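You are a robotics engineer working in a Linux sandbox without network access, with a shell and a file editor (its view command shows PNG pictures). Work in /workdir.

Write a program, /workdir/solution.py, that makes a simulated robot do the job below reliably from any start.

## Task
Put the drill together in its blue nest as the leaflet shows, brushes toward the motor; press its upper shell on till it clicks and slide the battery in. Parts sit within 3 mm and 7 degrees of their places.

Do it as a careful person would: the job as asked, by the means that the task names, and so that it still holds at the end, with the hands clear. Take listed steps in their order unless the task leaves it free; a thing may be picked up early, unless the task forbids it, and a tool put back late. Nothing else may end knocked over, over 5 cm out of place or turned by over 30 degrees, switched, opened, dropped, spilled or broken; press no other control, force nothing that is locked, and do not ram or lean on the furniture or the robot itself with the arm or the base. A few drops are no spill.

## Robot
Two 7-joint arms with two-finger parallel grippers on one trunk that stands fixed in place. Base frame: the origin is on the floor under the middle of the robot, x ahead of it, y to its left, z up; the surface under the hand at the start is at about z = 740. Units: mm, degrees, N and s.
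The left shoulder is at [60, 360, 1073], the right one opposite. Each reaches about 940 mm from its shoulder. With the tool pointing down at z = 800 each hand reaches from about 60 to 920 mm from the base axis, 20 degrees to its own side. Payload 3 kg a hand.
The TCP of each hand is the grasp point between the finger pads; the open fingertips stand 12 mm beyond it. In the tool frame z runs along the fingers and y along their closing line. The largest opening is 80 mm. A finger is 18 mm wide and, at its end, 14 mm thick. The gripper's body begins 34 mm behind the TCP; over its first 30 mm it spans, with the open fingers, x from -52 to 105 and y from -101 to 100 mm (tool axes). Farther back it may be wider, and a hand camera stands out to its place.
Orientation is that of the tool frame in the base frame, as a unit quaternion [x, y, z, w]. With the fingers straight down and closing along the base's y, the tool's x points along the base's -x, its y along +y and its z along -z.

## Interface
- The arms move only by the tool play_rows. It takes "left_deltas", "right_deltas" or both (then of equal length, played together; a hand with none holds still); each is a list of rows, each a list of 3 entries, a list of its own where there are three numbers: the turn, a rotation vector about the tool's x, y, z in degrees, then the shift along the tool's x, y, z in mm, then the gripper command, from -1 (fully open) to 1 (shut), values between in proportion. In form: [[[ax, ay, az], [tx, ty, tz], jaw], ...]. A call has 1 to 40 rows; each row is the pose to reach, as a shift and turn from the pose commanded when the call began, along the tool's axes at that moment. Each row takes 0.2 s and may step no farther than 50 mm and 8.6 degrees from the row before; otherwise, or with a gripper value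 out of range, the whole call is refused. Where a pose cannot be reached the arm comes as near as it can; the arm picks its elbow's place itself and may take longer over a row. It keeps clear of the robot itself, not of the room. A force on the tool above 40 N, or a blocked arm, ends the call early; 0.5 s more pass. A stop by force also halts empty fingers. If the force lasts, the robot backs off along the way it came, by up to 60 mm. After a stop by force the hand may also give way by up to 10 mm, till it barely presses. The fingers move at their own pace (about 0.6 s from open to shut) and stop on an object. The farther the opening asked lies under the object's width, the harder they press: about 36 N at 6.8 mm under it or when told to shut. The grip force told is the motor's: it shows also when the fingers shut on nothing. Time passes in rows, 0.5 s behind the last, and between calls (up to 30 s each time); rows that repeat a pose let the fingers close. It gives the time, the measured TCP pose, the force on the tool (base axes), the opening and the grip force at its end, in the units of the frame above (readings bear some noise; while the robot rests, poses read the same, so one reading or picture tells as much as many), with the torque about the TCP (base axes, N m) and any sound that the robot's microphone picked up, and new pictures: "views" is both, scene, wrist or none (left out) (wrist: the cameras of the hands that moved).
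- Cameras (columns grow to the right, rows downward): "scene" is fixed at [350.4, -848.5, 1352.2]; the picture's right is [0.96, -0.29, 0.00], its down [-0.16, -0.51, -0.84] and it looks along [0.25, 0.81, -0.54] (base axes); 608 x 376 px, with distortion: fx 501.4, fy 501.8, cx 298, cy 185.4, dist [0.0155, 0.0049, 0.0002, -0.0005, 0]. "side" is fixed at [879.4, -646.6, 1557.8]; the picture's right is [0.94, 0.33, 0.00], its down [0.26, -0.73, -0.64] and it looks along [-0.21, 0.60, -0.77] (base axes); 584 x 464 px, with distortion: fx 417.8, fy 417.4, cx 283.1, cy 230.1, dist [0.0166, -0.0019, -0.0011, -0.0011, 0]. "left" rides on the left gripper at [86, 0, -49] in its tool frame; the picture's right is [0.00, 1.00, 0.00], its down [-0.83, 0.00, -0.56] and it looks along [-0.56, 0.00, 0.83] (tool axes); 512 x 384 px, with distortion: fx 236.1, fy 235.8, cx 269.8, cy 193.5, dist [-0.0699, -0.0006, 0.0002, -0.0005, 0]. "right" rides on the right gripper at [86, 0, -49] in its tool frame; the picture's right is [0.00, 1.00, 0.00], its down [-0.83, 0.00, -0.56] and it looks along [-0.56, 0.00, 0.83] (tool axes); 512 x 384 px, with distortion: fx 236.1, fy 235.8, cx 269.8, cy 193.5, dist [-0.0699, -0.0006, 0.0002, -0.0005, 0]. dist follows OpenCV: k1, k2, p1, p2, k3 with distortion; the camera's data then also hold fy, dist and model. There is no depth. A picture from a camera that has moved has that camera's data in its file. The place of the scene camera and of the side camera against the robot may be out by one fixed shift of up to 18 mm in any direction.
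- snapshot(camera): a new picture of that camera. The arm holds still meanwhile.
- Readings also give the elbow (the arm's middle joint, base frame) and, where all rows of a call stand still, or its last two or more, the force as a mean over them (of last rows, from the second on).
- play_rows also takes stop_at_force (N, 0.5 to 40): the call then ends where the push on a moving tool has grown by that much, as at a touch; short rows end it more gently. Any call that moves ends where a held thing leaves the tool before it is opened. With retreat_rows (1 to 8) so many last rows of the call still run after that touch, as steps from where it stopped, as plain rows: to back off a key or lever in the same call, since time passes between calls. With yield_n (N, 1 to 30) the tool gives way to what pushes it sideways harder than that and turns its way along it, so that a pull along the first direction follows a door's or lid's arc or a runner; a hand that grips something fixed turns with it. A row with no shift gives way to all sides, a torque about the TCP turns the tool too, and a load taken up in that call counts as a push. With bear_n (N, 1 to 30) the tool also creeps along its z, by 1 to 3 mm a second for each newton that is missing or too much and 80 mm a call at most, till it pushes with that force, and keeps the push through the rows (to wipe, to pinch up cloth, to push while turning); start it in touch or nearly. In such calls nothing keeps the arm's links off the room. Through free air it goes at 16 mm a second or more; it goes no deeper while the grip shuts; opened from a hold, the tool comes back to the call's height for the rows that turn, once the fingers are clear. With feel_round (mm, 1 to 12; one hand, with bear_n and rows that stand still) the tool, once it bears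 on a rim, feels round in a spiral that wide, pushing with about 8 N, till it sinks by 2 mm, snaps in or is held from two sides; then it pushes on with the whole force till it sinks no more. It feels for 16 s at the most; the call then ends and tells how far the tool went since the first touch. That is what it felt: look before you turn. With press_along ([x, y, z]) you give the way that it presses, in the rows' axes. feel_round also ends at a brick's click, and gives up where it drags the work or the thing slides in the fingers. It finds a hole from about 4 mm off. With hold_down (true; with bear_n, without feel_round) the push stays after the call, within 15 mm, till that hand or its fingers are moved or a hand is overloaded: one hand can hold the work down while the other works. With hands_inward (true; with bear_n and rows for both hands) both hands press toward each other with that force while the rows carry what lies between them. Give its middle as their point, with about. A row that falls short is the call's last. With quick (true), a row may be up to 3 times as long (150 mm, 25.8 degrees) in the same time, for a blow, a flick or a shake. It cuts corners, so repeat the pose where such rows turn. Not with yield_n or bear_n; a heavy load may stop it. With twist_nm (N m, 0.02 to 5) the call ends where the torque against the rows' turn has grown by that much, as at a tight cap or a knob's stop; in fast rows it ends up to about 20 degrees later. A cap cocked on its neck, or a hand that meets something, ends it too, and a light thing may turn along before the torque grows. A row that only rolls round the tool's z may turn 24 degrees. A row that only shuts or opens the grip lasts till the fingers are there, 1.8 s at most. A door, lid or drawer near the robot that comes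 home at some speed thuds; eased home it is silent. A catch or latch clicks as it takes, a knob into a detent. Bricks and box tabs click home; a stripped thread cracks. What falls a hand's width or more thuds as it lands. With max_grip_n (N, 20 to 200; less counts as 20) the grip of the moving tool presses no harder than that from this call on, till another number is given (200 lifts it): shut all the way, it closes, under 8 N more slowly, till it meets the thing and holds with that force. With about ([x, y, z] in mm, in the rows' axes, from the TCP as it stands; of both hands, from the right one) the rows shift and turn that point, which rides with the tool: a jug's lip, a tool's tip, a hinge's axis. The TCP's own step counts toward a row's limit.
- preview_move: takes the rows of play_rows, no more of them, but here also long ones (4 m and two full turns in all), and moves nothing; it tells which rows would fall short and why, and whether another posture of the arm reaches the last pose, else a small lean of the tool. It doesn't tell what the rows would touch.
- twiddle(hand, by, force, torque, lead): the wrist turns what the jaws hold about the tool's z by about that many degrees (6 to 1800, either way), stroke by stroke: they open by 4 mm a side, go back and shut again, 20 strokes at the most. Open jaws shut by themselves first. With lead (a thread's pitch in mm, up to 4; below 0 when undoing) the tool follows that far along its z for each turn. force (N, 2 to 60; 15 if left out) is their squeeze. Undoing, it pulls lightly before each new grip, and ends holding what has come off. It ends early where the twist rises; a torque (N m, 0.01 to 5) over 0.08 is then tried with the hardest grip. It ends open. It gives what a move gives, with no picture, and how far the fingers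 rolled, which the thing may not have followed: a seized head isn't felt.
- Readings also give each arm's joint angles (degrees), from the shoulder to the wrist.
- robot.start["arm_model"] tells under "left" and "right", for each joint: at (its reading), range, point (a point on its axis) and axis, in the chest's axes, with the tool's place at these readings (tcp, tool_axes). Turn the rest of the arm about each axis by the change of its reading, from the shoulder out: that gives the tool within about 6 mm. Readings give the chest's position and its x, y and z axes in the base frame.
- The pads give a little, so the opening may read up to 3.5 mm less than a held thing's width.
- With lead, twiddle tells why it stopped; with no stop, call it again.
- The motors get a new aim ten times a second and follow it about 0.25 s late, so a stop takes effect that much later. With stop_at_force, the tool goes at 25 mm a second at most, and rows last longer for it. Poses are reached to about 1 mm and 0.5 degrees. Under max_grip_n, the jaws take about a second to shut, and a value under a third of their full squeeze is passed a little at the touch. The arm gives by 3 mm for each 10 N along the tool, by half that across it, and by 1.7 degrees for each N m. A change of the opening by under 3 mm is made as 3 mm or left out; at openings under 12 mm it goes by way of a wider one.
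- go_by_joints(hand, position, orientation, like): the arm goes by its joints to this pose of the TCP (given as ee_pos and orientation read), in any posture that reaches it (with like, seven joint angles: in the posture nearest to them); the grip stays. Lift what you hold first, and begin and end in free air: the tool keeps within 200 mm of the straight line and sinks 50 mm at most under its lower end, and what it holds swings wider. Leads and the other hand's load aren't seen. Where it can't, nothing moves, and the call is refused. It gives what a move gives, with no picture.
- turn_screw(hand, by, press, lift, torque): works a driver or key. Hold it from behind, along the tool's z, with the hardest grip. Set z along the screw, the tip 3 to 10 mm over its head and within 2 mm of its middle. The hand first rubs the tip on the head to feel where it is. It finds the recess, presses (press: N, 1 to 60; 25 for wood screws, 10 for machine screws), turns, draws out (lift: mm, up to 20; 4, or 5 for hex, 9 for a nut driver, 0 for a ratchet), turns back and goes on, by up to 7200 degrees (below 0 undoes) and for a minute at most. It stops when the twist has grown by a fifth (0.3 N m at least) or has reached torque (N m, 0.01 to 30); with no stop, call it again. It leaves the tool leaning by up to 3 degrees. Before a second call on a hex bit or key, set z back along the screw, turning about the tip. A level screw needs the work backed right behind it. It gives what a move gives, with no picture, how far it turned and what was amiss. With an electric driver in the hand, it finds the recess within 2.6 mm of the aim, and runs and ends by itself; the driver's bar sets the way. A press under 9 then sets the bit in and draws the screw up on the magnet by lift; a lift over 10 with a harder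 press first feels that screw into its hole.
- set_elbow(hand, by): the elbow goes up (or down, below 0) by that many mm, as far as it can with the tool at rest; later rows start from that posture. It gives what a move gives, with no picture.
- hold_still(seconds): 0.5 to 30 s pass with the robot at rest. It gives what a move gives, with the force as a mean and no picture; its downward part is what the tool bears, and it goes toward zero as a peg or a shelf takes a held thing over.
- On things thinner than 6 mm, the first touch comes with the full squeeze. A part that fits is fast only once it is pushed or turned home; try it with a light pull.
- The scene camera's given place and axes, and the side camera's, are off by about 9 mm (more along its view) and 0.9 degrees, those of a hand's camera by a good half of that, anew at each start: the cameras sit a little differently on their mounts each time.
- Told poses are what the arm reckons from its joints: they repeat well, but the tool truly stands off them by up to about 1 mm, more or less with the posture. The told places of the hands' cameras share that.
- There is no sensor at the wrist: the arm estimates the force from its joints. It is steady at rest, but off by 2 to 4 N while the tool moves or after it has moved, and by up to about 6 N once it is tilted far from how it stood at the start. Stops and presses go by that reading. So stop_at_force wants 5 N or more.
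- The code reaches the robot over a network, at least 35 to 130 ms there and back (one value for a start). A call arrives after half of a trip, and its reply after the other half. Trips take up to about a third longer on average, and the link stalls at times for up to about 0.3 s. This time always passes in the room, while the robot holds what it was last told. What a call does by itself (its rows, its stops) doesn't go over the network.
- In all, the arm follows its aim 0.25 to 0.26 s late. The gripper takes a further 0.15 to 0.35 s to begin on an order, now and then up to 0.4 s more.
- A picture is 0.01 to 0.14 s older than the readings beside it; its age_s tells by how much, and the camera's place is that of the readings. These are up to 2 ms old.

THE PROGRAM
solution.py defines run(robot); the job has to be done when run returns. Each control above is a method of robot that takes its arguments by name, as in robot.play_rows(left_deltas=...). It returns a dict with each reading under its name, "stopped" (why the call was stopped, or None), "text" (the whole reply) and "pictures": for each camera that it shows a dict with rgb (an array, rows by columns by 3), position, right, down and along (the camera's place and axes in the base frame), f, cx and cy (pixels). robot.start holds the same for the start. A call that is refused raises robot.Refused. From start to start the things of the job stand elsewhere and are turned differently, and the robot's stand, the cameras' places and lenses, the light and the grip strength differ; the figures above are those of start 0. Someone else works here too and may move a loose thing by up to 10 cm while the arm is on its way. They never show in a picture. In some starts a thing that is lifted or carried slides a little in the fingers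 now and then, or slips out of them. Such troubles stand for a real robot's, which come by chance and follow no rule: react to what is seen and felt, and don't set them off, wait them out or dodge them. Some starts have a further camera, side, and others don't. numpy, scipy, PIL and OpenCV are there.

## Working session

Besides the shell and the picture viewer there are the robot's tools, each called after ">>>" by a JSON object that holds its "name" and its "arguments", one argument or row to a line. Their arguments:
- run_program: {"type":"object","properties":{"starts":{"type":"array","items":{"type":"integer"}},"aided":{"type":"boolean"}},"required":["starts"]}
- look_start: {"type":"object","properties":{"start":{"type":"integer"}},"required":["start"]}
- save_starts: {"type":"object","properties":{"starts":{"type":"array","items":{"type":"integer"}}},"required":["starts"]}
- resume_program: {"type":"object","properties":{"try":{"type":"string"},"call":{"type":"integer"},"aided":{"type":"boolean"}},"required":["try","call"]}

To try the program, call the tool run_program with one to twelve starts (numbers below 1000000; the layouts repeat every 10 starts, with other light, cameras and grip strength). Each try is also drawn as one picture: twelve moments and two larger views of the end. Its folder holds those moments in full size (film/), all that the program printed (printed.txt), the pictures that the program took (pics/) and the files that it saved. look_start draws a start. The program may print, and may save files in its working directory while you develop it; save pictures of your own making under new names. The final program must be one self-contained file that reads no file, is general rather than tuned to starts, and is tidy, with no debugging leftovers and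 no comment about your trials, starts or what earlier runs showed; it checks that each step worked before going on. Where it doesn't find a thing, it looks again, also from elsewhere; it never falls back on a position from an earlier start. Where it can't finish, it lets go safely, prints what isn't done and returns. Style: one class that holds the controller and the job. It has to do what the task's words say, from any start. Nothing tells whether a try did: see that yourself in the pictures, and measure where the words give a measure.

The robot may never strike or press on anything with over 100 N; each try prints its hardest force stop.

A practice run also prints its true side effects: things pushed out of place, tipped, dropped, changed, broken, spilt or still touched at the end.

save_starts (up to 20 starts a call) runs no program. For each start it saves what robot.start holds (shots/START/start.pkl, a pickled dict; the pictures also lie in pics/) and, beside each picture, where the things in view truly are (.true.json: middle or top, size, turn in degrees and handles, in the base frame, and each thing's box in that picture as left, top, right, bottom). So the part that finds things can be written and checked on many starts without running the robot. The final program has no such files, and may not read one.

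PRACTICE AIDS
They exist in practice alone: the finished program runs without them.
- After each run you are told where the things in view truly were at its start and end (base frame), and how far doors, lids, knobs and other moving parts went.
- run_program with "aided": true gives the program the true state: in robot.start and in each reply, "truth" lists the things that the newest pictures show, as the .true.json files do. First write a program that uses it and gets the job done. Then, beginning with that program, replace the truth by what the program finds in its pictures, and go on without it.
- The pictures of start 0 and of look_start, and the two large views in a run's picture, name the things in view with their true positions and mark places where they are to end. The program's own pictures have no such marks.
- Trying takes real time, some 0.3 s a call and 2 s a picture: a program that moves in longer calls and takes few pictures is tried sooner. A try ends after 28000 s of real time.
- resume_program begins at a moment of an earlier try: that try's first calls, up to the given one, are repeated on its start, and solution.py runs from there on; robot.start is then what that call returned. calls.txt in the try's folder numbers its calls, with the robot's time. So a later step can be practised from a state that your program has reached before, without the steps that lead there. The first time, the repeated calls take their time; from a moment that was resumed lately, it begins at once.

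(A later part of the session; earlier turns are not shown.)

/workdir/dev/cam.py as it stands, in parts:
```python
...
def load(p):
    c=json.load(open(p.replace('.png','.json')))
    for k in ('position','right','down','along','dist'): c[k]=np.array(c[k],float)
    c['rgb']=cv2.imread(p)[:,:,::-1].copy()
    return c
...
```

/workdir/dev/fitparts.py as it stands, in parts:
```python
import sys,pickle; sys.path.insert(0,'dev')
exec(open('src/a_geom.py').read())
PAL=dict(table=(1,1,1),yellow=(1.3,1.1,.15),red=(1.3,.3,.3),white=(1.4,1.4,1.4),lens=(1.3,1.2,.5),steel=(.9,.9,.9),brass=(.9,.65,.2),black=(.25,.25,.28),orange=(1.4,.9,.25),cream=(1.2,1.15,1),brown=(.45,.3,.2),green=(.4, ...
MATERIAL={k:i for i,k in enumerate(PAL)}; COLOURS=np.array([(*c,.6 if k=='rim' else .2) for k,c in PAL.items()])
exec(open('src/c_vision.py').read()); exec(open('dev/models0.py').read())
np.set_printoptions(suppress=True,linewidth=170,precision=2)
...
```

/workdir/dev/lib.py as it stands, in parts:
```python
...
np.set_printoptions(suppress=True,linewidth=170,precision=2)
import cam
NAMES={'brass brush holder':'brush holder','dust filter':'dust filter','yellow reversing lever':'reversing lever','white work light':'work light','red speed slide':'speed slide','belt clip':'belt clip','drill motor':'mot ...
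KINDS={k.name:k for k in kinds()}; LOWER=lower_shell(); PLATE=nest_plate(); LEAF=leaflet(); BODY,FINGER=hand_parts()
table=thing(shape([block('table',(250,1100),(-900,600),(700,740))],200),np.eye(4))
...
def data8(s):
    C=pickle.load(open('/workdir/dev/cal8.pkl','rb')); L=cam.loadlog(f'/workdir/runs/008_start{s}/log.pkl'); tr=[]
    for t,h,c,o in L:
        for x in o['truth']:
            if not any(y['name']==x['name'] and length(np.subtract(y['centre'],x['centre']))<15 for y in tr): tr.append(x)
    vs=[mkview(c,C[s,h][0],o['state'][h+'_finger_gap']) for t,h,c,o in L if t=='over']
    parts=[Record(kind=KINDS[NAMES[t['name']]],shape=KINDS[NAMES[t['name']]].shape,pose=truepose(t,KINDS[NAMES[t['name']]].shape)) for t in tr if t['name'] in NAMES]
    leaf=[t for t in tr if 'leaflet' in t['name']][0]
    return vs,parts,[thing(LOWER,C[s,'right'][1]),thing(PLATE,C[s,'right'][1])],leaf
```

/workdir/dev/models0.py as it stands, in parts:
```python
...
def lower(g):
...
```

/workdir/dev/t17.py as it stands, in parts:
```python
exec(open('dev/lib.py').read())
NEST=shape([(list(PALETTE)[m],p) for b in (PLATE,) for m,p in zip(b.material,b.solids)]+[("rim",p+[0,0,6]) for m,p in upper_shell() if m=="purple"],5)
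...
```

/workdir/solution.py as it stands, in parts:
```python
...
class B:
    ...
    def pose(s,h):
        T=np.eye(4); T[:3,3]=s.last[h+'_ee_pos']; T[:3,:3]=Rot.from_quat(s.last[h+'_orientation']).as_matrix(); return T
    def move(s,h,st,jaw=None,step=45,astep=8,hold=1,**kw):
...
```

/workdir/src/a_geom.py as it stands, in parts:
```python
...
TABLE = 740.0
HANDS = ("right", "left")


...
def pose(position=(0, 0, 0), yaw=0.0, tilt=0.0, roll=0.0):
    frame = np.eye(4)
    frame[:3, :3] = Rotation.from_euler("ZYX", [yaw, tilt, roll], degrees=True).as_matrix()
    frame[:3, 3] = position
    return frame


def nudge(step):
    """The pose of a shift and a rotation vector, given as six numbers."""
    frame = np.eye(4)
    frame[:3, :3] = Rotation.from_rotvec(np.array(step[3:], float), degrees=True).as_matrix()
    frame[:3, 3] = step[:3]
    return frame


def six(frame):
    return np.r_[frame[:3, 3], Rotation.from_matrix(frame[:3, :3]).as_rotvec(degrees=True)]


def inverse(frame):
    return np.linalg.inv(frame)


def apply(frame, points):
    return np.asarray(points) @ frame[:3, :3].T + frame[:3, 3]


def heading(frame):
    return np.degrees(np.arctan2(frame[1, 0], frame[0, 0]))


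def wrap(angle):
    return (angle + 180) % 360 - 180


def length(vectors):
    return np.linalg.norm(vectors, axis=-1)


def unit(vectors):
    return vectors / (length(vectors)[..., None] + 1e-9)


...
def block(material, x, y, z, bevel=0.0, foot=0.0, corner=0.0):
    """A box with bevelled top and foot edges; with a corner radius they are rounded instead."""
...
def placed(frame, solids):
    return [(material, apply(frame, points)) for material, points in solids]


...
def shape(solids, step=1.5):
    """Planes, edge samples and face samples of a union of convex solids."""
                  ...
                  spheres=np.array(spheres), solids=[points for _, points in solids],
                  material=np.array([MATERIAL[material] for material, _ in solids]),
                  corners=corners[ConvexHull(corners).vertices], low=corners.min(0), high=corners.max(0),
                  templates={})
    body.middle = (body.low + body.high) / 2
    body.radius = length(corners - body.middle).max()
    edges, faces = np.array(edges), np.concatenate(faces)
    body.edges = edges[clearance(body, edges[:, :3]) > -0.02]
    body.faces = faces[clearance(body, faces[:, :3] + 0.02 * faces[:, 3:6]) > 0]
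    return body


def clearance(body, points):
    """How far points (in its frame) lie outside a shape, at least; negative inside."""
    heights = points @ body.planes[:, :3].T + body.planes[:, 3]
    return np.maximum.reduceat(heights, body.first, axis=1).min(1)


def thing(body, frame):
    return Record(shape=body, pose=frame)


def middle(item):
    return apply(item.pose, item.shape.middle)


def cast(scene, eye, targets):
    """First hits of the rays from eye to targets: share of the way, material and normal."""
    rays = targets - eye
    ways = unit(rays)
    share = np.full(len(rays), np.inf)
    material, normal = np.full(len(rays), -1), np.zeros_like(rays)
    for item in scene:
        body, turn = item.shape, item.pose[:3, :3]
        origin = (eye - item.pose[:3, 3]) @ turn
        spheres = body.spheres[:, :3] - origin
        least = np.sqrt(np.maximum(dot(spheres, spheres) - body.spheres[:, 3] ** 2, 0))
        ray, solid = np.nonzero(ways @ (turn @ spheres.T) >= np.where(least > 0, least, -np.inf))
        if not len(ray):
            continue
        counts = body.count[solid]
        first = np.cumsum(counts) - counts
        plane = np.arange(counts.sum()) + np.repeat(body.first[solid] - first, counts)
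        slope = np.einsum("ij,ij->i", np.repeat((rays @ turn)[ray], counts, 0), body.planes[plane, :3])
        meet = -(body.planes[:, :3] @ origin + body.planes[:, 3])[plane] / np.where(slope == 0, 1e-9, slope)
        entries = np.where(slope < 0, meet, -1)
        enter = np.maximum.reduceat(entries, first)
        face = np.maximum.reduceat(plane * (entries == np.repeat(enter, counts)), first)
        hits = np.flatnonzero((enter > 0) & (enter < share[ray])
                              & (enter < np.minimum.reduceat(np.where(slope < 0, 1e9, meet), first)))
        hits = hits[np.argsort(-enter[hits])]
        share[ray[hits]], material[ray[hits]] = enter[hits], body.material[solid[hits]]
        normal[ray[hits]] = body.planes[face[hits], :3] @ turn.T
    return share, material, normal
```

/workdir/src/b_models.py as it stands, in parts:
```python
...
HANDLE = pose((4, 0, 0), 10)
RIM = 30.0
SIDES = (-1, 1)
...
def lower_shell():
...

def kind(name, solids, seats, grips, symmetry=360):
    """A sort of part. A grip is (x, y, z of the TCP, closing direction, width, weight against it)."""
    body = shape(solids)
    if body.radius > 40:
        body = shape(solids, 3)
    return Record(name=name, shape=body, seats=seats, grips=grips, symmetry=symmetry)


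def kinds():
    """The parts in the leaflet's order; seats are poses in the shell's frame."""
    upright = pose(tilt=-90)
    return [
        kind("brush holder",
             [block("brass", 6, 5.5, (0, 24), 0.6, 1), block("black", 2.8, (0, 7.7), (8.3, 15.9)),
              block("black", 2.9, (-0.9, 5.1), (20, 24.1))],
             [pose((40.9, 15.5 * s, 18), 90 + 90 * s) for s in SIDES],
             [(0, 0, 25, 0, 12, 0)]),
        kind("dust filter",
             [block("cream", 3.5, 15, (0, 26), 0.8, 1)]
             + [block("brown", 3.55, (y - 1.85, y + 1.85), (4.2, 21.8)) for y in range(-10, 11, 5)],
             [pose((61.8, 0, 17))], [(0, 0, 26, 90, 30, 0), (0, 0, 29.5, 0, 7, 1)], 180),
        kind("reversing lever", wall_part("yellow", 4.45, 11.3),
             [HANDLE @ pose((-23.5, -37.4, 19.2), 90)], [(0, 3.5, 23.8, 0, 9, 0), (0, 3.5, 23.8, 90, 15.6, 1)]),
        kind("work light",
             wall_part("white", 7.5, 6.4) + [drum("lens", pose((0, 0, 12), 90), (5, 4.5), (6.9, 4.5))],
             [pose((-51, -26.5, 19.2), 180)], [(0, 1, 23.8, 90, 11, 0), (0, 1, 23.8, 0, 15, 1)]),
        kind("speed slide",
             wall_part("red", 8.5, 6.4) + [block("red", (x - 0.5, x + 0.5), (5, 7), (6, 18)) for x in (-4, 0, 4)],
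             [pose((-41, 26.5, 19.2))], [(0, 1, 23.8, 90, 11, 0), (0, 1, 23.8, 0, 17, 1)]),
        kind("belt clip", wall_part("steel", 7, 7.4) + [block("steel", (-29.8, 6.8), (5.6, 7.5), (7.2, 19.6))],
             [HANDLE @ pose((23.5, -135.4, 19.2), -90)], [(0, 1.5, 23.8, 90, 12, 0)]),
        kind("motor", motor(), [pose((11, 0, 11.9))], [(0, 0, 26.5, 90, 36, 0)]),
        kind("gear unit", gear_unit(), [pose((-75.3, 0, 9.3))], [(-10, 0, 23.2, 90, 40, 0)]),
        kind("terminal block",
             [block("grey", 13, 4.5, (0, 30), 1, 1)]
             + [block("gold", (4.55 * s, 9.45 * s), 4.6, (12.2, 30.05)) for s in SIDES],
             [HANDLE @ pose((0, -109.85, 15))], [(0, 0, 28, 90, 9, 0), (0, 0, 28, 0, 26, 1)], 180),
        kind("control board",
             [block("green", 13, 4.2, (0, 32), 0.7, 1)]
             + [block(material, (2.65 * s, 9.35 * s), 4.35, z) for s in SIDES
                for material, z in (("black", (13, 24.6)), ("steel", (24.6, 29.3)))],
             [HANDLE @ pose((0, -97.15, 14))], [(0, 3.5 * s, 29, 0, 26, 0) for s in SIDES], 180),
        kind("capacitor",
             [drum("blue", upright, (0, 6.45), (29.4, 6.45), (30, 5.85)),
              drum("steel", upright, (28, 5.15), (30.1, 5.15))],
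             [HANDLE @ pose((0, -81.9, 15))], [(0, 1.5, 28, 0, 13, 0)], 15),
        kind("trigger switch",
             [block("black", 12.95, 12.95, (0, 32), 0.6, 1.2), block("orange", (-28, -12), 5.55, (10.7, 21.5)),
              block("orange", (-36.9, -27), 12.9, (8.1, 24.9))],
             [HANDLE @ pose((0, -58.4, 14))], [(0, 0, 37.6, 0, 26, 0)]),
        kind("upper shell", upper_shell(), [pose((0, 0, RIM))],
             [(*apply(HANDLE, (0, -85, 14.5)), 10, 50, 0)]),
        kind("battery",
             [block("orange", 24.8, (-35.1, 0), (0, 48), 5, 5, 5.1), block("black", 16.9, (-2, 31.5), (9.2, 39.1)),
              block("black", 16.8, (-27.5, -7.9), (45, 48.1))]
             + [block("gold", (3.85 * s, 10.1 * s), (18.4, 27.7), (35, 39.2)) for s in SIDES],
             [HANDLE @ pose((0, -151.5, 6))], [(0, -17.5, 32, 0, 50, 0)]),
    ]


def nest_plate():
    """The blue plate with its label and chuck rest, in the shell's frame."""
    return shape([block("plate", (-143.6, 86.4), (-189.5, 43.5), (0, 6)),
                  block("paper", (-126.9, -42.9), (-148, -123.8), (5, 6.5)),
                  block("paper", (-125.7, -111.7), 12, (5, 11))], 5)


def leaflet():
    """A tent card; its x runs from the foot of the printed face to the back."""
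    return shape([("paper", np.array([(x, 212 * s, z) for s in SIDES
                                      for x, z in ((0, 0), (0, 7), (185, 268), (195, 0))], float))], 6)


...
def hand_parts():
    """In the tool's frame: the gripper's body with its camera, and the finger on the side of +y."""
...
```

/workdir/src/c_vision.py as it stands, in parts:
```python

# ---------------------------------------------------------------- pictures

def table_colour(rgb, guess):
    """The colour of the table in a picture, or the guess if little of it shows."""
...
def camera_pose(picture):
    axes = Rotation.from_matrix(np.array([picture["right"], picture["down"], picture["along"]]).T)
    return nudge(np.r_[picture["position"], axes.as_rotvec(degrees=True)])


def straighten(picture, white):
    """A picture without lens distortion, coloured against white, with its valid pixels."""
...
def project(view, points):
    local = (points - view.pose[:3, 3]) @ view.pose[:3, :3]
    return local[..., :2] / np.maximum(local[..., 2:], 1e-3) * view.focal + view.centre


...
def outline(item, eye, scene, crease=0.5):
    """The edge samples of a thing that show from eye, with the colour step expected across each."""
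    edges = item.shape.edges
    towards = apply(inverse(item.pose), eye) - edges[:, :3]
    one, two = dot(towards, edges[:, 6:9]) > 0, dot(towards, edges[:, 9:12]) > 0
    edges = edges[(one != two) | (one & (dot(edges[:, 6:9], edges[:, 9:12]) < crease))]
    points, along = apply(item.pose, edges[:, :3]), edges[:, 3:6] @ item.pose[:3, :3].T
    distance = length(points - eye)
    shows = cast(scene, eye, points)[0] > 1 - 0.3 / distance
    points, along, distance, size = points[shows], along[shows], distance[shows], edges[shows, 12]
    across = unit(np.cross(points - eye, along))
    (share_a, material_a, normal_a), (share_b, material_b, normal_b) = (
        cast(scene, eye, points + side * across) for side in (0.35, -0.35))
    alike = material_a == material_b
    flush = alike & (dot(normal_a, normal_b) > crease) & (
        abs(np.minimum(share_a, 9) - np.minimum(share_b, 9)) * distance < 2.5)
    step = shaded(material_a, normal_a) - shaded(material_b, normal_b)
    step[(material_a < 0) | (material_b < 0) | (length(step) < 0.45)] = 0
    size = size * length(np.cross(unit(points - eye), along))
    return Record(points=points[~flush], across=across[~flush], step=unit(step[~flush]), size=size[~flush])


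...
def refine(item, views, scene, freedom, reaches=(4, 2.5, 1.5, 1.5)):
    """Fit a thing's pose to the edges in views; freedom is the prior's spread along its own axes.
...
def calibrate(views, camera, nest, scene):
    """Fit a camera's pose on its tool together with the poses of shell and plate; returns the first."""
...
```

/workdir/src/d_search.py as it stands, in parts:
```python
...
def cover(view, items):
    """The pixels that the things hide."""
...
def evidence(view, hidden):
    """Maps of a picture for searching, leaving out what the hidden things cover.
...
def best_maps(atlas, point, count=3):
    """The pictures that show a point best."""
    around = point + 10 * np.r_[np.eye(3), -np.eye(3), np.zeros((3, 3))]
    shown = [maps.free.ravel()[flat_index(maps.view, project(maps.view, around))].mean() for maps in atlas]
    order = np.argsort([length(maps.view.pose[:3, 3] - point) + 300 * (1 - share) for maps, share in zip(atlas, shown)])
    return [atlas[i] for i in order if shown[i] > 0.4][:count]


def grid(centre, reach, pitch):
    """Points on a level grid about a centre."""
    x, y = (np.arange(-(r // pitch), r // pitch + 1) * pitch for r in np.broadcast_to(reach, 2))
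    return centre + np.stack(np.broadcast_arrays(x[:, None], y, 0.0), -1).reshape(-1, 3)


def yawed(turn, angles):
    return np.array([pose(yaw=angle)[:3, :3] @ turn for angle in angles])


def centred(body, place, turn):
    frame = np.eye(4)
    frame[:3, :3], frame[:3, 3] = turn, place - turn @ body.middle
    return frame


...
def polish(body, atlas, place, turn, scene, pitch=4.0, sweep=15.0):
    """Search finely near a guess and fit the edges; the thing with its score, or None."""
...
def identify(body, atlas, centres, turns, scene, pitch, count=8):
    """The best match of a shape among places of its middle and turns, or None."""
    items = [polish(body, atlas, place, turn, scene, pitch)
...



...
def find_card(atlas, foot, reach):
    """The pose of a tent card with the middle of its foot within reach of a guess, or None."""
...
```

```bash
cd /workdir; python3 - <<'E'
s=open('src/a_geom.py').read()
s=s.replace('''HANDS = ("right", "left")
''','')
s=s.replace('''    body.faces = faces[clearance(body, faces[:, :3] + 0.02 * faces[:, 3:6]) > 0]
''','''    body.faces = faces[clearance(body, faces[:, :3] + 0.02 * faces[:, 3:6]) > 0]
    body.points = np.r_[body.edges[:, :3], body.faces[:, :3]]
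''')
s=s.replace('''def cast(scene''','''def distance(item, others, most):
    """How far a thing stays from others, at least; no more than most is told."""
    back = inverse(item.pose)
    for other in others:
        if clearance(item.shape, apply(back, middle(other)[None])).item() < other.shape.radius + most:
            most = min(most, clearance(item.shape, apply(back @ other.pose, other.shape.points)).min())
    return most


def cast(scene''')
s=s.replace('''def six(frame):''','''def raised(frame, height):
    return pose((0, 0, height)) @ frame


def six(frame):''')
open('src/a_geom.py','w').write(s)
s=open('src/c_vision.py').read()
s=s.replace("    distance = length(points - eye)\n    shows = cast(scene, eye, points)[0] > 1 - 0.3 / distance\n    points, along, distance, size = points[shows], along[shows], distance[shows], edges[shows, 12]","    depth = length(points - eye)\n    shows = cast(scene, eye, points)[0] > 1 - 0.3 / depth\n    points, along, depth, size = points[shows], along[shows], depth[shows], edges[shows, 12]").replace("np.minimum(share_b, 9)) * distance","np.minimum(share_b, 9)) * depth")
open('src/c_vision.py','w').write(s)
s=open('src/b_models.py').read()
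s=s.replace('''def kind(name, solids, seats, grips, symmetry=360):
    """A sort of part. A grip is (x, y, z of the TCP, closing direction, width, weight against it)."""''','''def kind(name, solids, seats, grips, symmetry=360, entry=(0, 0, 0)):
    """A sort of part. A grip is (x, y, z of the TCP, closing direction, width, weight against it).

    Entry is where, from its seat, the way down in the hand ends.
    """''').replace("grips=grips, symmetry=symmetry)","grips=grips, symmetry=symmetry, entry=pose(entry))")
s=s.replace("[(0, 0, 26.5, 90, 36, 0)]),","[(0, 0, 27, 90, 36, 0)], entry=(0, 0, 3.7)),")
s=s.replace("[(0, 3.5 * s, 29, 0, 26, 0) for s in SIDES], 180)","[(0, 3.5, 29, 0, 26, 0)], 180)")
s=s.replace("[(0, -17.5, 32, 0, 50, 0)]),","[(0, -17.5, 32, 0, 50, 0)], entry=(0, -35, 0.6)),")
s=s.replace('''def leaflet():''','''def nest_sketch():
    """Plate and shell as they look from afar."""
    return shape([block("plate", (-143.6, 86.4), (-189.5, 43.5), (0, 6)), block("rim", 70.8, 27.9, (6, RIM))]
                 + placed(HANDLE, [block("rim", 24.9, (-151, 0), (6, RIM - 0.05))]), 5)


def leaflet():''')
open('src/b_models.py','w').write(s)
s=open('dev/lib.py').read()
s=s.replace("import cam\n","import cam\nHANDS=('right','left')\n")
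open('dev/lib.py','w').write(s)
E
cat > src/e_job.py <<'E'

# ---------------------------------------------------------------- the job

DOWN = np.diag([-1.0, 1.0, -1.0, 1.0])
CRUISE = TABLE + 92
TIP = 11.5
FIELD = (305, 372)


def tool_pose(stance):
    """The tool's pose from its position and the yaw, tilt and roll away from straight down."""
    return pose(stance[:3], *stance[3:]) @ DOWN


def at_cruise(tool):
    return raised(tool, max(0, CRUISE - tool[2, 3]))


class DrillJob:
    """Drives both arms and builds the drill. A step that goes wrong raises RuntimeError."""

    def __init__(self, robot):
        self.robot, self.reading = robot, robot.start
        self.palm, self.finger = hand_parts()
        self.table = thing(shape([block("table", (0, 1400), 1200, (-40, 0))], 400), pose((0, 0, TABLE)))
        self.sketch, self.shell, self.plate = (thing(body, None) for body in (nest_sketch(), lower_shell(), nest_plate()))
        self.cards, self.atlas = [], []
        self.parts = [Record(kind=sort, shape=sort.shape, seat=seat, pose=None, home=False)
                      for sort in kinds() for seat in sort.seats]
        self.hands = [Record(name="right", side=-1), Record(name="left", side=1)]
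        for hand in self.hands:
            hand.shoulder = np.add(self.reading["chest position"], (60, 360 * hand.side, 0))
            hand.aim, hand.gap, hand.load, hand.white = self.tool(hand), 80.0, None, np.array([155.0, 150, 136])
            hand.camera = hand.mount = inverse(hand.aim) @ camera_pose(self.reading["pictures"][hand.name])
            hand.first_view = self.view(hand)

    # ------------------------------------------------------------ sensing

    def read(self, hand, name):
        return np.array(self.reading[f"{hand.name}_{name}"], float)

    def tool(self, hand):
        turn = Rotation.from_quat(self.read(hand, "orientation")).as_rotvec(degrees=True)
        return nudge(np.r_[self.read(hand, "ee_pos"), turn])

    def fingers(self, tool, gap):
        return [thing(self.finger, tool @ pose((0, s * gap / 2, 0), 90 - 90 * s)) for s in SIDES]

    def view(self, hand):
        """The hand's picture of the last reply."""
        picture = self.reading["pictures"][hand.name]
        hand.white = table_colour(picture["rgb"], hand.white)
        view = straighten(picture, hand.white)
        view.tool = camera_pose(picture) @ inverse(hand.mount)
        view.tool[:3, 3] = self.read(hand, "ee_pos")
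        view.pose = view.tool @ hand.camera
        view.near = self.fingers(view.tool, self.read(hand, "finger_gap"))
        return view

    def things(self, but=None):
        """Everything that is known to stand on the table."""
        held = [hand.load for hand in self.hands]
        return [item for item in [self.shell, self.plate] + self.cards + self.parts
                if item.pose is not None and all(item is not other for other in held + [but])]

    def around(self, item):
        """What may hide a thing or lie behind it."""
        return [self.table] + [other for other in self.things(item)
                               if length(middle(other) - middle(item)) < other.shape.radius + item.shape.radius + 60]

    # ------------------------------------------------------------ moving

    def stance(self, hand, tool):
        """Position, yaw, tilt and roll of a tool pose, with the yaw nearest the middle of the wrist's range."""
        yaw, tilt, roll = Rotation.from_matrix((tool @ DOWN)[:3, :3]).as_euler("ZYX", degrees=True)
        easy = self.easy_yaw(hand, tool[:3, 3])
        return np.r_[tool[:3, 3], easy + wrap(yaw - easy), tilt, roll]

    def easy_yaw(self, hand, place):
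        x, y, _ = place - hand.shoulder
        return np.degrees(np.arctan2(y, x)) - 45 * hand.side

    def slack(self, hand, tool):
        """How far a pose lies within the arm's reach and the wrist's turn."""
        x, y, z = apply(inverse(tool), hand.shoulder)
        turn = abs(self.stance(hand, tool)[3] - self.easy_yaw(hand, tool[:3, 3]))
        return min(710 - np.hypot(np.hypot(x, y) - 88, z + 207), 152 - turn)

    def room(self, tool, gap, part=None, most=8.0):
        """How far a hand stays from everything but the part that it handles."""
        others = self.things(part)
        for item, margin in zip([thing(self.palm, tool)] + self.fingers(tool, gap), (3, 0, 0)):
            floor = apply(item.pose, item.shape.corners)[:, 2].min() - TABLE
            most = distance(item, others, min(floor, most + margin)) - margin
        return most

    def line(self, hand, start, end, step):
        first, last = self.stance(hand, start), self.stance(hand, end)
        count = int(max(length(last[:3] - first[:3]) / step, length(last[3:] - first[3:]) / 7.5)) + 1
        return [tool_pose(stance) for stance in np.linspace(first, last, count + 1)[1:]]

    def play(self, hand, tools, look=False, **options):
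        """Play tool poses as rows; tells whether they ran to their end."""
        tools = tools + tools[-1:] * look
        for first in range(0, len(tools), 40):
            batch = tools[first:first + 40]
            rows = [[step[3:].tolist(), step[:3].tolist(), 1 - hand.gap / 40]
                    for step in (six(inverse(hand.aim) @ tool) for tool in batch)]
            self.reading = self.robot.play_rows(views="wrist" if look and first + 40 >= len(tools) else "none",
                                                **{hand.name + "_deltas": rows}, **options)
            hand.aim, miss = batch[-1], six(inverse(batch[-1]) @ self.tool(hand))
            trace("play", hand, options, miss, self.reading)  # dev
            if self.reading["stopped"] or length(miss[:3]) > 3 or length(miss[3:]) > 2:
                hand.aim = self.tool(hand)
                return False
        return True

    def move(self, hand, *tools, step=35.0, look=False):
        """Go through free air along straight lines; with look, returns the view from the end."""
        path = [tool for start, end in zip((hand.aim,) + tools, tools) for tool in self.line(hand, start, end, step)]
        if not self.play(hand, path, look):
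            raise RuntimeError(f"the {hand.name} arm stopped short: {self.reading['stopped']}")
        return self.view(hand) if look else None

    def feel(self, hand, tool, step, force=7, look=False):
        """Go to a pose, stopping at a touch; tells whether it got there."""
        return self.play(hand, self.line(hand, hand.aim, tool, step), look, stop_at_force=force)

    def set_gap(self, hand, gap, look=False):
        hand.gap = float(np.clip(gap, 0, 80))
        self.play(hand, [hand.aim] * 4, look)

    def travel(self, hand, goal, look=False):
        """Rise, cross over by a free way and come down on the goal; the other hand waits aside."""
        for other in self.hands:
            if other is not hand:
                self.park(other)
        return self.cross(hand, goal, look)

    def cross(self, hand, goal, look=False):
        start, end = at_cruise(hand.aim), at_cruise(goal)
        ways = [[start, end]]
        for back in (80, 160, 240):
            shift = pose((-back, 0, back / 3))
            ways += [[start, shift @ start, end], [start, shift @ end, end], [start, shift @ start, shift @ end, end]]
        for way in ways:
            path = [tool for a, b in zip(way, way[1:]) for tool in self.line(hand, a, b, 30)][:-1]
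            if all(self.slack(hand, tool) > -4 and self.room(tool, hand.gap) > 4 for tool in path):
                return self.move(hand, *way, goal, look=look)
        raise RuntimeError(f"no free way for the {hand.name} hand")

    def park(self, hand):
        spot = tool_pose([400, 380 * hand.side, TABLE + 260, 0, 0, 0])
        if length(hand.aim[:3, 3] - spot[:3, 3]) > 20:
            self.cross(hand, spot)

    def peer(self, hand, place, yaw=0):
        """The view from over a place, drawn back as far as reach and room demand."""
        for back in range(0, 400, 15):
            tool = tool_pose([*(place + back * unit(hand.shoulder - place) * (1, 1, 0)), yaw, 0, 0])
            if self.slack(hand, tool) > 5 and self.room(tool, 80, most=20) > 15:
                hand.gap = 80.0
                return self.travel(hand, tool, look=True)
        raise RuntimeError("no place to look from")

    # ------------------------------------------------------------ the survey

    def find_nest(self):
        body, views = self.sketch.shape, [hand.first_view for hand in self.hands]
        for hand in [None] + self.hands:
            if hand:
                views.append(self.peer(hand, np.array([480, 200 * hand.side, TABLE + 330])))
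            found = identify(body, [evidence(view, []) for view in views],
                             grid(np.array([620, 0, TABLE + body.middle[2]]), (220, 360), 15),
                             yawed(np.eye(3), range(0, 360, 10)), [self.table], 15, 4)
            if found and found.score > 0.2:
                self.sketch.pose = self.shell.pose = self.plate.pose = found.pose
                return
        raise RuntimeError("the nest is not in sight")

    def calibrate_hand(self, hand):
        """Find where the camera truly sits, from turned views of the nest; returns the overview it took."""
        centre = middle(self.sketch) * (1, 1, 0)
        turned = [self.peer(hand, centre + (0, 10 * hand.side, TABLE + 115), -hand.side * yaw) for yaw in (170, 90, 10, -70)]
        seen = [polish(self.sketch.shape, [evidence(view, [])], middle(self.sketch), self.sketch.pose[:3, :3], [], 14, 3)
                for view in turned]
        (place, shift), *_ = np.linalg.lstsq([[1, -view.tool[:2, 0] @ [1, 1j]] for view in turned],
                                             [item.pose[:2, 3] @ [1, 1j] for item in seen], rcond=None)
        self.shell.pose = self.plate.pose = pose((place.real, place.imag, TABLE), heading(self.shell.pose))
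        near, far = 30 * hand.side + 80, 250 * hand.side + 60 * (hand.side > 0) + 30
        overview = [self.peer(hand, centre + (x, y, TABLE + 150))
                    for x, y in ((-15, near + 20 * hand.side), (160, near), (160, far), (-15, far), (-190, far), (-190, near))]
        hand.camera = calibrate(turned + overview, pose((shift.real, -shift.imag, 0)) @ hand.mount,
                                [self.shell, self.plate], [self.table])
        hand.nest = self.shell.pose
        trace("calib", hand, self, turned + overview, shift)  # dev
        return overview

    def survey(self):
        self.find_nest()
        views = [view for hand in self.hands for view in self.calibrate_hand(hand)]
        atlas, foot = [evidence(view, [self.shell]) for view in views], self.shell.pose[:3, 3] + (150, 0, 0)
        for _ in range(2):
            shown = [maps for side in SIDES for maps in best_maps(atlas, foot + (0, 160 * side, 0), 2)]
            frame = find_card(shown, foot, 130) if shown else None
            if frame is not None:
                self.cards.append(thing(leaflet(), frame))
                foot = frame[:3, 3] - (0, 560, 0)
        for maps in atlas:
            maps.free &= ~cover(maps.view, self.cards)
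        for part in sorted(self.parts, key=lambda part: FINDING_ORDER.index(part.kind.name)):
            found = self.search(part, atlas, self.shell.pose[:3, 3] - (45, 0, 0), FIELD)
            trace("found", part, found, self)  # dev
            if found:
                part.pose = found.pose
                for maps in atlas:
                    maps.free &= ~cover(maps.view, [part])

    def search(self, part, atlas, centre, reach):
        """The best match of an upright part on the free table about a centre."""
        body = part.shape
        pitch = max(4, body.radius / 9)
        centres = grid(np.r_[centre[:2], TABLE + body.middle[2]], reach, pitch)
        for item in self.things(part):
            near = np.flatnonzero(length(centres - middle(item)) < item.shape.radius + 10)
            spots = apply(inverse(item.pose), centres[near] * (1, 1, 0) + (0, 0, TABLE + 5))
            centres = np.delete(centres, near[clearance(item.shape, spots) < 3], 0)
        turns = yawed(np.eye(3), np.arange(0, part.kind.symmetry, 15 if body.radius > 40 else 22.5))
        return identify(body, atlas, centres, turns, [self.shell, self.plate, self.table], pitch)

    # ------------------------------------------------------------ planning

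    def grips(self, part, tilt=0):
        """Ways to hold a part: the tool's pose in the part's frame, the width and a weight against it."""
        rise = TIP * (np.cos(np.radians(tilt)) - 1) + 9 * abs(np.sin(np.radians(tilt)))
        return [Record(tool=tool_pose([x, y, z + rise, direction + flip, tilt, 0]), width=width, weight=weight)
                for (x, y, z, direction, width, weight), flip in product(part.kind.grips, (-90, 90))]

    def access(self, hand, part, frame, grip):
        """The cost of holding a part in a pose, infinite where that can't be, and the opening to use."""
        tool = frame @ grip.tool
        slack = min(self.slack(hand, tool), self.slack(hand, at_cruise(tool)))
        if slack > 0:
            for play in (13, 9, 6):
                room = self.room(tool, grip.width + play, part, 3)
                if room > 1:
                    astray = abs(apply(tool, self.palm.corners)[:, 1] - self.shell.pose[1, 3]).max() - FIELD[1]
                    return 13 - play + 3 * (3 - room) + max(0, 30 - slack) / 4 + max(0, astray) / 8, grip.width + play
        return np.inf, None

    def direct_plan(self, part, frame):
        """The best way to take a part from a pose straight to its seat, or None."""
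        plans = []
        for hand, grip in product(self.hands, self.grips(part)):
            cost, release = self.access(hand, part, hand.nest @ part.seat @ part.kind.entry, grip)
            for spin in range(0, 360, part.kind.symmetry) if release else ():
                price, gap = self.access(hand, part, frame @ pose(yaw=spin), grip)
                if gap:
                    plans.append(Record(cost=cost + price + 8 * grip.weight + (hand.side > 0), hand=hand, grip=grip,
                                        start=frame @ pose(yaw=spin), gap=gap, release=release, goal=None))
        return min(plans, key=lambda plan: plan.cost, default=None)

    def relay_plan(self, part):
        """A way to bring a part to a free spot from which it can go to its seat, or None."""
        takes = []
        for hand, tilt, spin in product(self.hands, (0, 15, -15, 25, 35, 45), range(0, 360, max(part.kind.symmetry, 30))):
            for grip in self.grips(part, tilt):
                cost, gap = self.access(hand, part, part.pose @ pose(yaw=spin), grip)
                if gap:
                    takes.append(Record(cost=cost + abs(tilt) / 3 + 4 * grip.weight, hand=hand, grip=grip, gap=gap,
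                                        start=part.pose @ pose(yaw=spin)))
        for take in sorted(takes, key=lambda take: take.cost)[:4]:
            for spot, turn in product(self.free_spots(part), (0, 60, -60, 120, -120)):
                yaw = heading(take.grip.tool @ DOWN)
                goal = centred(part.shape, spot, pose(yaw=heading(take.start) + turn)[:3, :3])
                cost, take.release = self.access(take.hand, part, goal, take.grip)
                onward = self.direct_plan(part, goal) if cost < 4 else None
                if onward and onward.cost < 25:
                    take.goal = goal
                    return take
        return None

    def free_spots(self, part):
        """Places for the middle of a part with room about them, the handiest first."""
        handy = np.array([500, 0, TABLE + part.shape.middle[2]])
        spots = grid(handy, (140, 260), 20)
        room = np.min([clearance(item.shape, apply(inverse(item.pose), spots * (1, 1, 0) + (0, 0, TABLE + 5)))
                       for item in self.things(part)], 0) - part.shape.radius
        order = np.argsort(length(spots - handy) - 8 * np.minimum(room, 35))
        return spots[order[room[order] > 5][:12]]

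    # ------------------------------------------------------------ handling

    def overlook(self, hand, tool, point):
        """The view of a point from as steeply above as may be, with the hand turned as for the tool pose."""
        for shift in (60, 40, 20, 0, -20):
            spot = at_cruise(pose(-shift * unit(tool[:3, 0] * (1, 1, 0))) @ tool)
            _, down, depth = apply(inverse(spot @ hand.camera), point)
            if down > -0.55 * depth and self.slack(hand, spot) > 0 and self.room(spot, hand.gap) > 5:
                return self.travel(hand, spot, look=True)
        return self.travel(hand, at_cruise(tool), look=True)

    def recognise(self, part, views):
        """Fit a part near its believed pose, trying the quarter turns in which it may look alike."""
        atlas = [evidence(view, []) for view in views]
        turns = yawed(part.pose[:3, :3], range(0, part.kind.symmetry if part.shape.radius < 20 else 1, 90))
        found = [polish(part.shape, atlas, middle(part), turn, self.around(part), 3, 9) for turn in turns]
        trace("recognise", part, found, views, self)  # dev
        best = max(filter(None, found), key=lambda item: item.score, default=None)
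        if not best or best.score < 0.2:
            raise RuntimeError(f"the {part.kind.name} is not where it was")
        turned = abs(wrap(heading(best.pose) - heading(part.pose))) > 20
        part.pose = best.pose
        if turned:
            raise RuntimeError(f"the {part.kind.name} stands otherwise than it seemed")

    def pick(self, part, plan):
        hand, grip = plan.hand, plan.grip
        part.pose, hand.gap = plan.start, plan.gap
        views = [self.overlook(hand, part.pose @ grip.tool, middle(part))]
        if part.kind.symmetry > 90:
            self.recognise(part, views)
        else:
            self.recognise(part, views)
            part.pose = pose(part.pose[:3, 3], heading(plan.start))
        tool = part.pose @ grip.tool
        self.move(hand, at_cruise(tool), raised(tool, 28))
        if not self.feel(hand, tool, 5, look=True):
            raise RuntimeError(f"the fingers met something on the way to the {part.kind.name}")
        views.append(self.view(hand))
        self.recognise(part, views)
        fit = refine(part, views, self.around(part), (2, 2, 0.7, 0.2, 0.2, 4 * (part.kind.symmetry > 90)))
        trace("fit", "before grip", part, views, fit, self, six(inverse(self.tool(hand)) @ part.pose @ grip.tool))  # dev
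        self.set_gap(hand, 0)
        if abs(self.read(hand, "finger_gap") - grip.width + 1) > 3:
            raise RuntimeError(f"the fingers did not close on the {part.kind.name}")
        hand.load, part.hold = part, inverse(views[-1].tool) @ part.pose
        part.hold[1, 3] = inverse(grip.tool)[1, 3]
        self.move(hand, raised(hand.aim, 15), step=5)

    def inspect_hold(self, hand, view):
        part = hand.load
        part.pose = view.tool @ part.hold
        before = part.hold  # dev
        fit = refine(part, [view], self.around(part), (1, 1, 1, 2, 2, 2))
        part.hold = inverse(view.tool) @ part.pose
        trace("fit", "in hand", part, [view], fit, self, six(part.hold @ inverse(before)))  # dev

    def measure_shell(self, hand, views):
        self.shell.pose = hand.nest
        scene = [item for item in self.things(self.shell) if length(middle(item) - middle(self.shell)) < 200]
        fit = refine(self.shell, views, scene + [self.table], (1, 1, 0.7, 0.15, 0.15, 0.4), (3, 2, 1.5))
        trace("fit", "shell", self.shell, views, fit, self, six(inverse(hand.nest) @ self.shell.pose))  # dev
        for part in self.parts:
            if part.home:
                part.pose = self.shell.pose @ part.seat

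    def let_go(self, hand, gap):
        part, hand.load = hand.load, None
        part.pose = self.tool(hand) @ part.hold
        self.set_gap(hand, max(gap, 13), look=True)
        return self.view(hand)

    def set_down(self, part, plan):
        hand = plan.hand
        self.inspect_hold(hand, self.travel(hand, at_cruise(plan.goal @ inverse(part.hold)), look=True))
        tool = plan.goal @ inverse(part.hold)
        self.move(hand, raised(tool, 8))
        self.feel(hand, raised(tool, -0.5), 1.5)
        self.let_go(hand, plan.release)
        part.pose = plan.goal
        self.move(hand, raised(hand.aim, 30), step=10)

    def seat(self, part, plan):
        hand = plan.hand

        def entry_tool():
            return self.shell.pose @ part.seat @ part.kind.entry @ inverse(part.hold)

        self.shell.pose = hand.nest
        views = [self.overlook(hand, entry_tool(), apply(self.shell.pose, part.seat[:3, 3]))]
        self.inspect_hold(hand, views[0])
        views[0].near.append(thing(part.shape, part.pose))
        self.measure_shell(hand, views)
        above = max(RIM + 3 - (part.seat @ part.kind.entry)[2, 3], 14)
        views.append(self.move(hand, at_cruise(entry_tool()), raised(entry_tool(), above), step=20, look=True))
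        self.inspect_hold(hand, views[1])
        views[1].near.append(thing(part.shape, part.pose))
        self.measure_shell(hand, views)
        hand.aim = views[1].tool
        self.move(hand, raised(entry_tool(), above))
        self.feel(hand, raised(entry_tool(), -1.5 * (part.kind.entry[2, 3] == 0)), 1.2)
        trace("note", "seat", part.kind.name, six(inverse(self.shell.pose @ part.seat) @ self.tool(hand) @ part.hold))  # dev
        if part.kind.name == "battery":
            self.feel(hand, self.shell.pose @ part.seat @ pose((0, 3, 0.6)) @ inverse(part.hold), 1.5, 30)
            trace("note", "slid", part.kind.name, six(inverse(self.shell.pose @ part.seat) @ self.tool(hand) @ part.hold))  # dev
        if part.kind.name == "upper shell":
            self.feel(hand, raised(hand.aim, -10), 0.7, 25)
            trace("note", "pressed", part.kind.name, six(inverse(self.shell.pose @ part.seat) @ self.tool(hand) @ part.hold))  # dev
        views = [self.let_go(hand, plan.release)]
        part.pose = self.shell.pose @ part.seat
        self.move(hand, raised(hand.aim, 25), step=10)
        views.append(self.overlook(hand, hand.aim, middle(part)))
        fit = refine(part, views, self.around(part), (2, 2, 2, 4, 4, 4))
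        trace("fit", "seated", part, views, fit, self, six(inverse(self.shell.pose @ part.seat) @ part.pose))  # dev
        part.home = True

    def install(self, part):
        for _ in range(4):
            try:
                plan = self.direct_plan(part, part.pose) or self.relay_plan(part)
                trace("plan", part, plan, self)  # dev
                if not plan:
                    raise RuntimeError("no plan")
                self.pick(part, plan)
                if plan.goal is None:
                    return self.seat(part, plan)
                self.set_down(part, plan)
            except RuntimeError as trouble:
                print(trouble)

    def run(self):
        self.survey()
        for part in self.parts:
            trace("checkpoint", self)  # dev
            self.install(part)
        for hand in self.hands:
            self.park(hand)


FINDING_ORDER = ["upper shell", "battery", "gear unit", "motor", "trigger switch", "control board", "capacitor",
                 "speed slide", "terminal block", "dust filter", "reversing lever", "brush holder", "belt clip",
                 "work light"]


def run(robot):
    DrillJob(robot).run()
E
cat > dev/wrap.py <<'E'

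# ================================================================ development only
import pickle, time, os, sys, traceback
np.set_printoptions(suppress=True, linewidth=200, precision=1)
DEV = Record(calls=0, tiles=[], t0=time.time(), quiet=False, pics=0, offline=False, time=0)
def _f(v, n=1): return '[' + ' '.join(('%.' + str(n) + 'f') % x for x in np.ravel(v)) + ']'
def _rgb(v): return np.clip(v.image[:, :, ::-1] * 150, 0, 255).astype(np.uint8)
def _overlay(it, v, scene, text, n=200, dots=True):
    c = middle(it); half = max(it.shape.radius * 1.15, 26)
    d = unit(c - v.pose[:3, 3]); r = unit(np.cross(v.pose[:3, 1], d)); dn = np.cross(d, r); g = np.mgrid[-1:1:n * 1j, -1:1:n * 1j] * half
    im = cv2.remap(_rgb(v), project(v, c + g[1][..., None] * r + g[0][..., None] * dn).astype(np.float32), None, cv2.INTER_CUBIC)
    if dots:
        e = outline(it, v.pose[:3, 3], [it] + scene + v.near); q = e.points - v.pose[:3, 3]; q = q / (q @ d)[:, None] * length(c - v.pose[:3, 3])
        for a, b in zip(q @ r, q @ dn): cv2.circle(im, (int((a / half + 1) * (n - 1) * 2), int((b / half + 1) * (n - 1) * 2)), 2, (0, 255, 0), -1, cv2.LINE_AA, 2)
    cv2.putText(im, text, (2, 12), 0, .4, (0, 0, 255), 1)
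    return im
def _tile(it, views, job, text):
    for v in views:
        cv2.imwrite('tile_%03d_%03d.jpg' % (DEV.calls, DEV.pics), _overlay(it, v, job.around(it), '%d %s' % (DEV.calls, text))); DEV.pics += 1
def trace(what, *a):
    p = lambda *x: print('#%d' % DEV.calls, *x, flush=True)
    if what == 'play':
        hand, options, miss, r = a; n = hand.name
        extra = r['text'] if DEV.text else ''
        sound = [l for l in r['text'].split('\n') if 'sound' in l.lower() or 'heard' in l.lower()]
        p('  .', n[0], _f(r[n + '_ee_pos']), 'miss', _f(miss), 'F', _f(r[n + '_ft_force']), 'gap', r[n + '_finger_gap'], r[n + '_grasp_force'], options or '', r['stopped'] or '', *sound)
    elif what == 'calib':
        hand, job, views, shift = a
        p('calib', hand.name, 'shift', np.round(shift, 1), _f(six(hand.camera @ inverse(hand.mount))), 'nest', _f(hand.nest[:3, 3]), '%.2f' % heading(hand.nest), 'cpu %.0f' % time.process_time())
    elif what == 'found':
        part, it, job = a
        p('found', part.kind.name, it and (_f(middle(it), 0), round(heading(it.pose)), round(it.score, 2)))
    elif what == 'recognise':
        part, found, views, job = a
        p('  recognise', part.kind.name, [it and round(it.score, 2) for it in found])
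    elif what == 'fit':
        tag, it, views, fit, job, delta = a
        p('  fit', tag, 'support %.2f' % fit[0], 'spread', _f(fit[1], 2), 'delta', _f(delta, 2))
        _tile(it, views[-1:] if tag == 'shell' else views, job, tag)
    elif what == 'plan':
        part, plan, job = a
        if plan: p('PLAN', part.kind.name, plan.hand.name, 'cost %.0f' % plan.cost, 'at', _f(job.stance(plan.hand, plan.start @ plan.grip.tool), 0), 'w', plan.grip.width, plan.gap, plan.release, 'to', plan.goal is not None and _f(plan.goal[:3, 3], 0), 'cpu %.0f t %.0f' % (time.process_time(), DEV.time))
        else: p('PLAN none', part.kind.name)
    elif what == 'checkpoint':
        job = a[0]; robot, job.robot = job.robot, None
        for it in job.parts: it.shape.templates.clear()
        first = [h.__dict__.pop('first_view', None) for h in job.hands]
        pickle.dump((DEV.calls, job.__dict__), open('state_%03d.pkl' % DEV.calls, 'wb')); job.robot = robot
    else:
        p(what, *[_f(x, 2) if isinstance(x, np.ndarray) else x for x in a])
DEV.text = False
class Logged:
    def __init__(self, robot):
        self.robot, self.start, self.Refused = robot, robot.start, robot.Refused
        self.file = open('log.pkl', 'wb'); self.keep('start', {}, robot.start)
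    def keep(self, name, args, reply):
        reply = dict(reply)
        reply['pictures'] = {k: dict(v, rgb=cv2.imencode('.png', v['rgb'])[1]) for k, v in (reply.get('pictures') or {}).items()}
        pickle.dump((DEV.calls, name, args, reply), self.file); self.file.flush()
    def __getattr__(self, name):
        def call(**args):
            DEV.calls += 1
            reply = getattr(self.robot, name)(**args); DEV.time = reply.get('time', DEV.time)
            self.keep(name, args, reply); return reply
        return call
def run(robot):
    job = DrillJob(Logged(robot))
    if RESUME:
        DEV.calls, state = pickle.load(open(RESUME, 'rb')); state.pop('robot'); job.__dict__.update(state)
        job.survey = lambda: None
        for it, fresh in zip(job.parts, [Record(kind=k, seat=s) for k in kinds() for s in k.seats]): it.kind, it.shape, it.seat = fresh.kind, fresh.kind.shape, fresh.seat
        install = job.install; job.install = lambda part: None if part.home else install(part)
    job.run()
    print('cpu %.0f real %.0f robot %.0f calls %d' % (time.process_time(), time.time() - DEV.t0, DEV.time, DEV.calls))
E
cat > dev/build.py <<'E'
import sys,glob,re
src='\n'.join(open(f).read() for f in sorted(glob.glob('/workdir/src/[a-e]_*.py')))
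if len(sys.argv)>1 and sys.argv[1]=='final':
    src=''.join(l for l in src.splitlines(True) if not l.rstrip().endswith('# dev'))
else:
    src+=open('/workdir/dev/wrap.py').read()+'RESUME = %r\n'%(sys.argv[1] if len(sys.argv)>1 else None)
open('/workdir/solution.py','w').write(src); compile(src,'solution.py','exec'); print(len(src.splitlines()),'lines')
E
cp solution.py dev/collect8.py; python3 dev/build.py
```

```text
1308 lines
```

```bash
cd /workdir; python3 - <<'E'
s=open('src/e_job.py').read()
a=s.index("        near, far = 30"); b=s.index("        hand.camera = calibrate(")
s=s[:a]+'''        overview = [self.peer(hand, self.shell.pose[:3, 3] + (x, y * hand.side, 150))
                    for x, y in ((-88, 90), (87, 90), (87, 300), (-88, 300), (-263, 300), (-263, 90))]
'''+s[b:]
s=s.replace('''        if part.kind.symmetry > 90:
            self.recognise(part, views)
        else:
            self.recognise(part, views)
            part.pose = pose(part.pose[:3, 3], heading(plan.start))
''','''        self.recognise(part, views)
''')
s=s.replace('''        turned = abs(wrap(heading(best.pose) - heading(part.pose))) > 20
''','''        if part.kind.symmetry < 90:
            best.pose[:3, :3] = part.pose[:3, :3]
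        turned = abs(wrap(heading(best.pose) - heading(part.pose))) > 20
''')
open('src/e_job.py','w').write(s)
E
python3 dev/build.py
```

```text
1305 lines
```

>>> {"name": "run_program", "arguments": {
  "starts": [0]
}}

```text
start 0: the program crashed; ended at 61 s after 15 calls; force stops 0; side effects: none; picture: runs/009_start0/film.png
truly, at the start (base frame, mm): gear unit with chuck middle [822.0, 246.0, 760.0], turned -173.0 degrees; drill motor middle [768.0, 60.0, 758.0], turned -46.0 degrees; brass brush holder middle [658.0, 156.0, 752.0], turned 26.0 degrees; brass brush holder middle [881.0, 162.0, 752.0], turned 150.0 degrees; dust filter middle [786.0, -42.0, 753.0], turned 67.0 degrees; red speed slide middle [469.0, 2.0, 751.0], turned -161.0 degrees; white work light middle [567.0, 199.0, 751.0], turned 72.0 degrees; yellow reversing lever middle [499.0, 133.0, 751.0], turned 116.0 degrees; belt clip middle [710.0, 128.0, 751.0], turned -167.0 degrees; trigger switch middle [501.0, 246.0, 756.0], turned 122.0 degrees; blue capacitor middle [615.0, 105.0, 755.0], turned -46.0 degrees; green control board middle [781.0, -105.0, 756.0], turned 65.0 degrees; grey terminal block middle [629.0, -236.0, 755.0], turned 25.0 degrees; drill battery middle [404.0, -141.0, 764.0], turned -146.0 degrees; upper drill shell middle [702.0, -358.0, 752.0], turned -6.0 degrees; lower drill shell middle [637.0, -84.0, 758.0], turned -90.0 degrees
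truly, at the end (base frame, mm): gear unit with chuck middle [822.0, 246.0, 760.0], turned -173.0 degrees; drill motor middle [768.0, 60.0, 758.0], turned -46.0 degrees; brass brush holder middle [658.0, 156.0, 752.0], turned 26.0 degrees; brass brush holder middle [881.0, 162.0, 752.0], turned 150.0 degrees; dust filter middle [786.0, -42.0, 753.0], turned 67.0 degrees; red speed slide middle [469.0, 2.0, 751.0], turned -161.0 degrees; white work light middle [567.0, 199.0, 751.0], turned 72.0 degrees; yellow reversing lever middle [499.0, 133.0, 751.0], turned 116.0 degrees; belt clip middle [710.0, 128.0, 751.0], turned -167.0 degrees; trigger switch middle [501.0, 246.0, 756.0], turned 122.0 degrees; blue capacitor middle [615.0, 105.0, 755.0], turned -46.0 degrees; green control board middle [781.0, -105.0, 756.0], turned 65.0 degrees; grey terminal block middle [629.0, -236.0, 755.0], turned 25.0 degrees; drill battery middle [404.0, -141.0, 764.0], turned -146.0 degrees; upper drill shell middle [702.0, -358.0, 752.0], turned -6.0 degrees; lower drill shell middle [637.0, -84.0, 758.0], turned -90.0 degrees
 -0.3 0.1 -0.1 -0.1] F [1.1 0.5 -0.5] gap 79.9 0.1  
#2   . r [619.3 -66.5 855.0] miss [0.2 0.2 0.0 -0.0 0.0 0.1] F [-0.4 1.4 0.4] gap 79.9 0.1  
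#3   . r [619.3 -66.5 855.2] miss [0.2 -0.2 -0.2 -0.2 -0.0 0.2] F [-0.3 -0.4 -0.4] gap 79.9 0.1  
#4   . r [618.9 -66.5 855.0] miss [0.2 -0.2 0.0 0.4 -0.1 0.1] F [-1.1 0.6 -0.8] gap 79.9 0.1  
#5   . r [619.1 -66.6 855.0] miss [-0.3 -0.1 0.0 -0.1 0.1 0.0] F [-1.9 -0.3 -0.4] gap 79.9 0.0  
#6   . r [610.3 -174.0 890.0] miss [-0.1 -0.1 0.0 -0.1 -0.3 0.0] F [-0.8 2.1 -1.4] gap 79.9 0.1  
#7   . r [784.6 -174.0 890.0] miss [0.6 -0.1 0.0 -0.1 -0.1 -0.0] F [0.0 0.9 -0.1] gap 79.9 0.0  
#8   . r [785.5 -384.3 890.0] miss [-0.3 -0.4 0.0 -0.1 -0.1 0.0] F [-1.9 0.9 -0.3] gap 79.9 0.1  
#9   . r [609.8 -384.3 890.0] miss [0.4 -0.4 0.0 -0.1 -0.1 0.0] F [-0.1 1.1 -1.1] gap 79.9 0.2  
#10   . r [435.2 -384.1 889.3] miss [0.0 -0.2 0.7 -0.1 -0.1 -0.0] F [-0.8 0.7 -1.4] gap 79.9 0.0  
#11   . r [435.2 -173.9 890.0] miss [0.0 -0.0 0.0 -0.1 -0.1 0.0] F [-0.4 0.2 -2.6] gap 79.9 0.0  
#11 calib right shift (-1.9+0.6j) [-1.0 -1.1 -1.4 -0.2 -0.1 -0.4] nest [698.3 -83.6 740.0] -89.98 cpu 14
#12   . r [399.5 -380.1 999.9] miss [0.5 -0.1 0.1 -0.2 -0.1 -0.0] F [0.1 1.2 -2.4] gap 79.9 0.1  
#13   . l [619.2 -46.1 854.8] miss [0.1 -0.2 0.2 -0.0 -0.0 -0.2] F [-0.2 -1.1 -0.4] gap 79.9 0.1  
#14   . l [619.0 -46.7 854.9] miss [-0.4 -0.1 0.1 0.0 0.2 0.0] F [0.2 0.0 -0.6] gap 79.9 0.2  
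#15   . l [619.1 -46.7 854.9] miss [-0.1 -0.4 0.1 0.2 -0.0 -0.2] F [0.3 0.6 0.4] gap 79.9 0.1  
Traceback (most recent call last):
  File "solution.py", line 1303, in run
    job.run()
    ~~~~~~~^^
  File "solution.py", line 1216, in run
    self.survey()
    ~~~~~~~~~~~^^
  File "solution.py", line 996, in survey
    views = [view for hand in self.hands for view in self.calibrate_hand(hand)]
                                                     ~~~~~~~~~~~~~~~~~~~^^^^^^
  File "solution.py", line 980, in calibrate_hand
    turned = [self.peer(hand, centre + (0, 10 * hand.side, TABLE + 115), -hand.side * yaw) for yaw in (170, 90, 10, -70)]
              ~~~~~~~~~^^^^^^^^^^^^^^^^^^^^^^^^^^^^^^^^^^^^^^^^^^^^^^^^^^^^^^^^^^^^^^^^^^^
  File "solution.py", line 960, in peer
    raise RuntimeError("no place to look from")
RuntimeError: no place to look from
```

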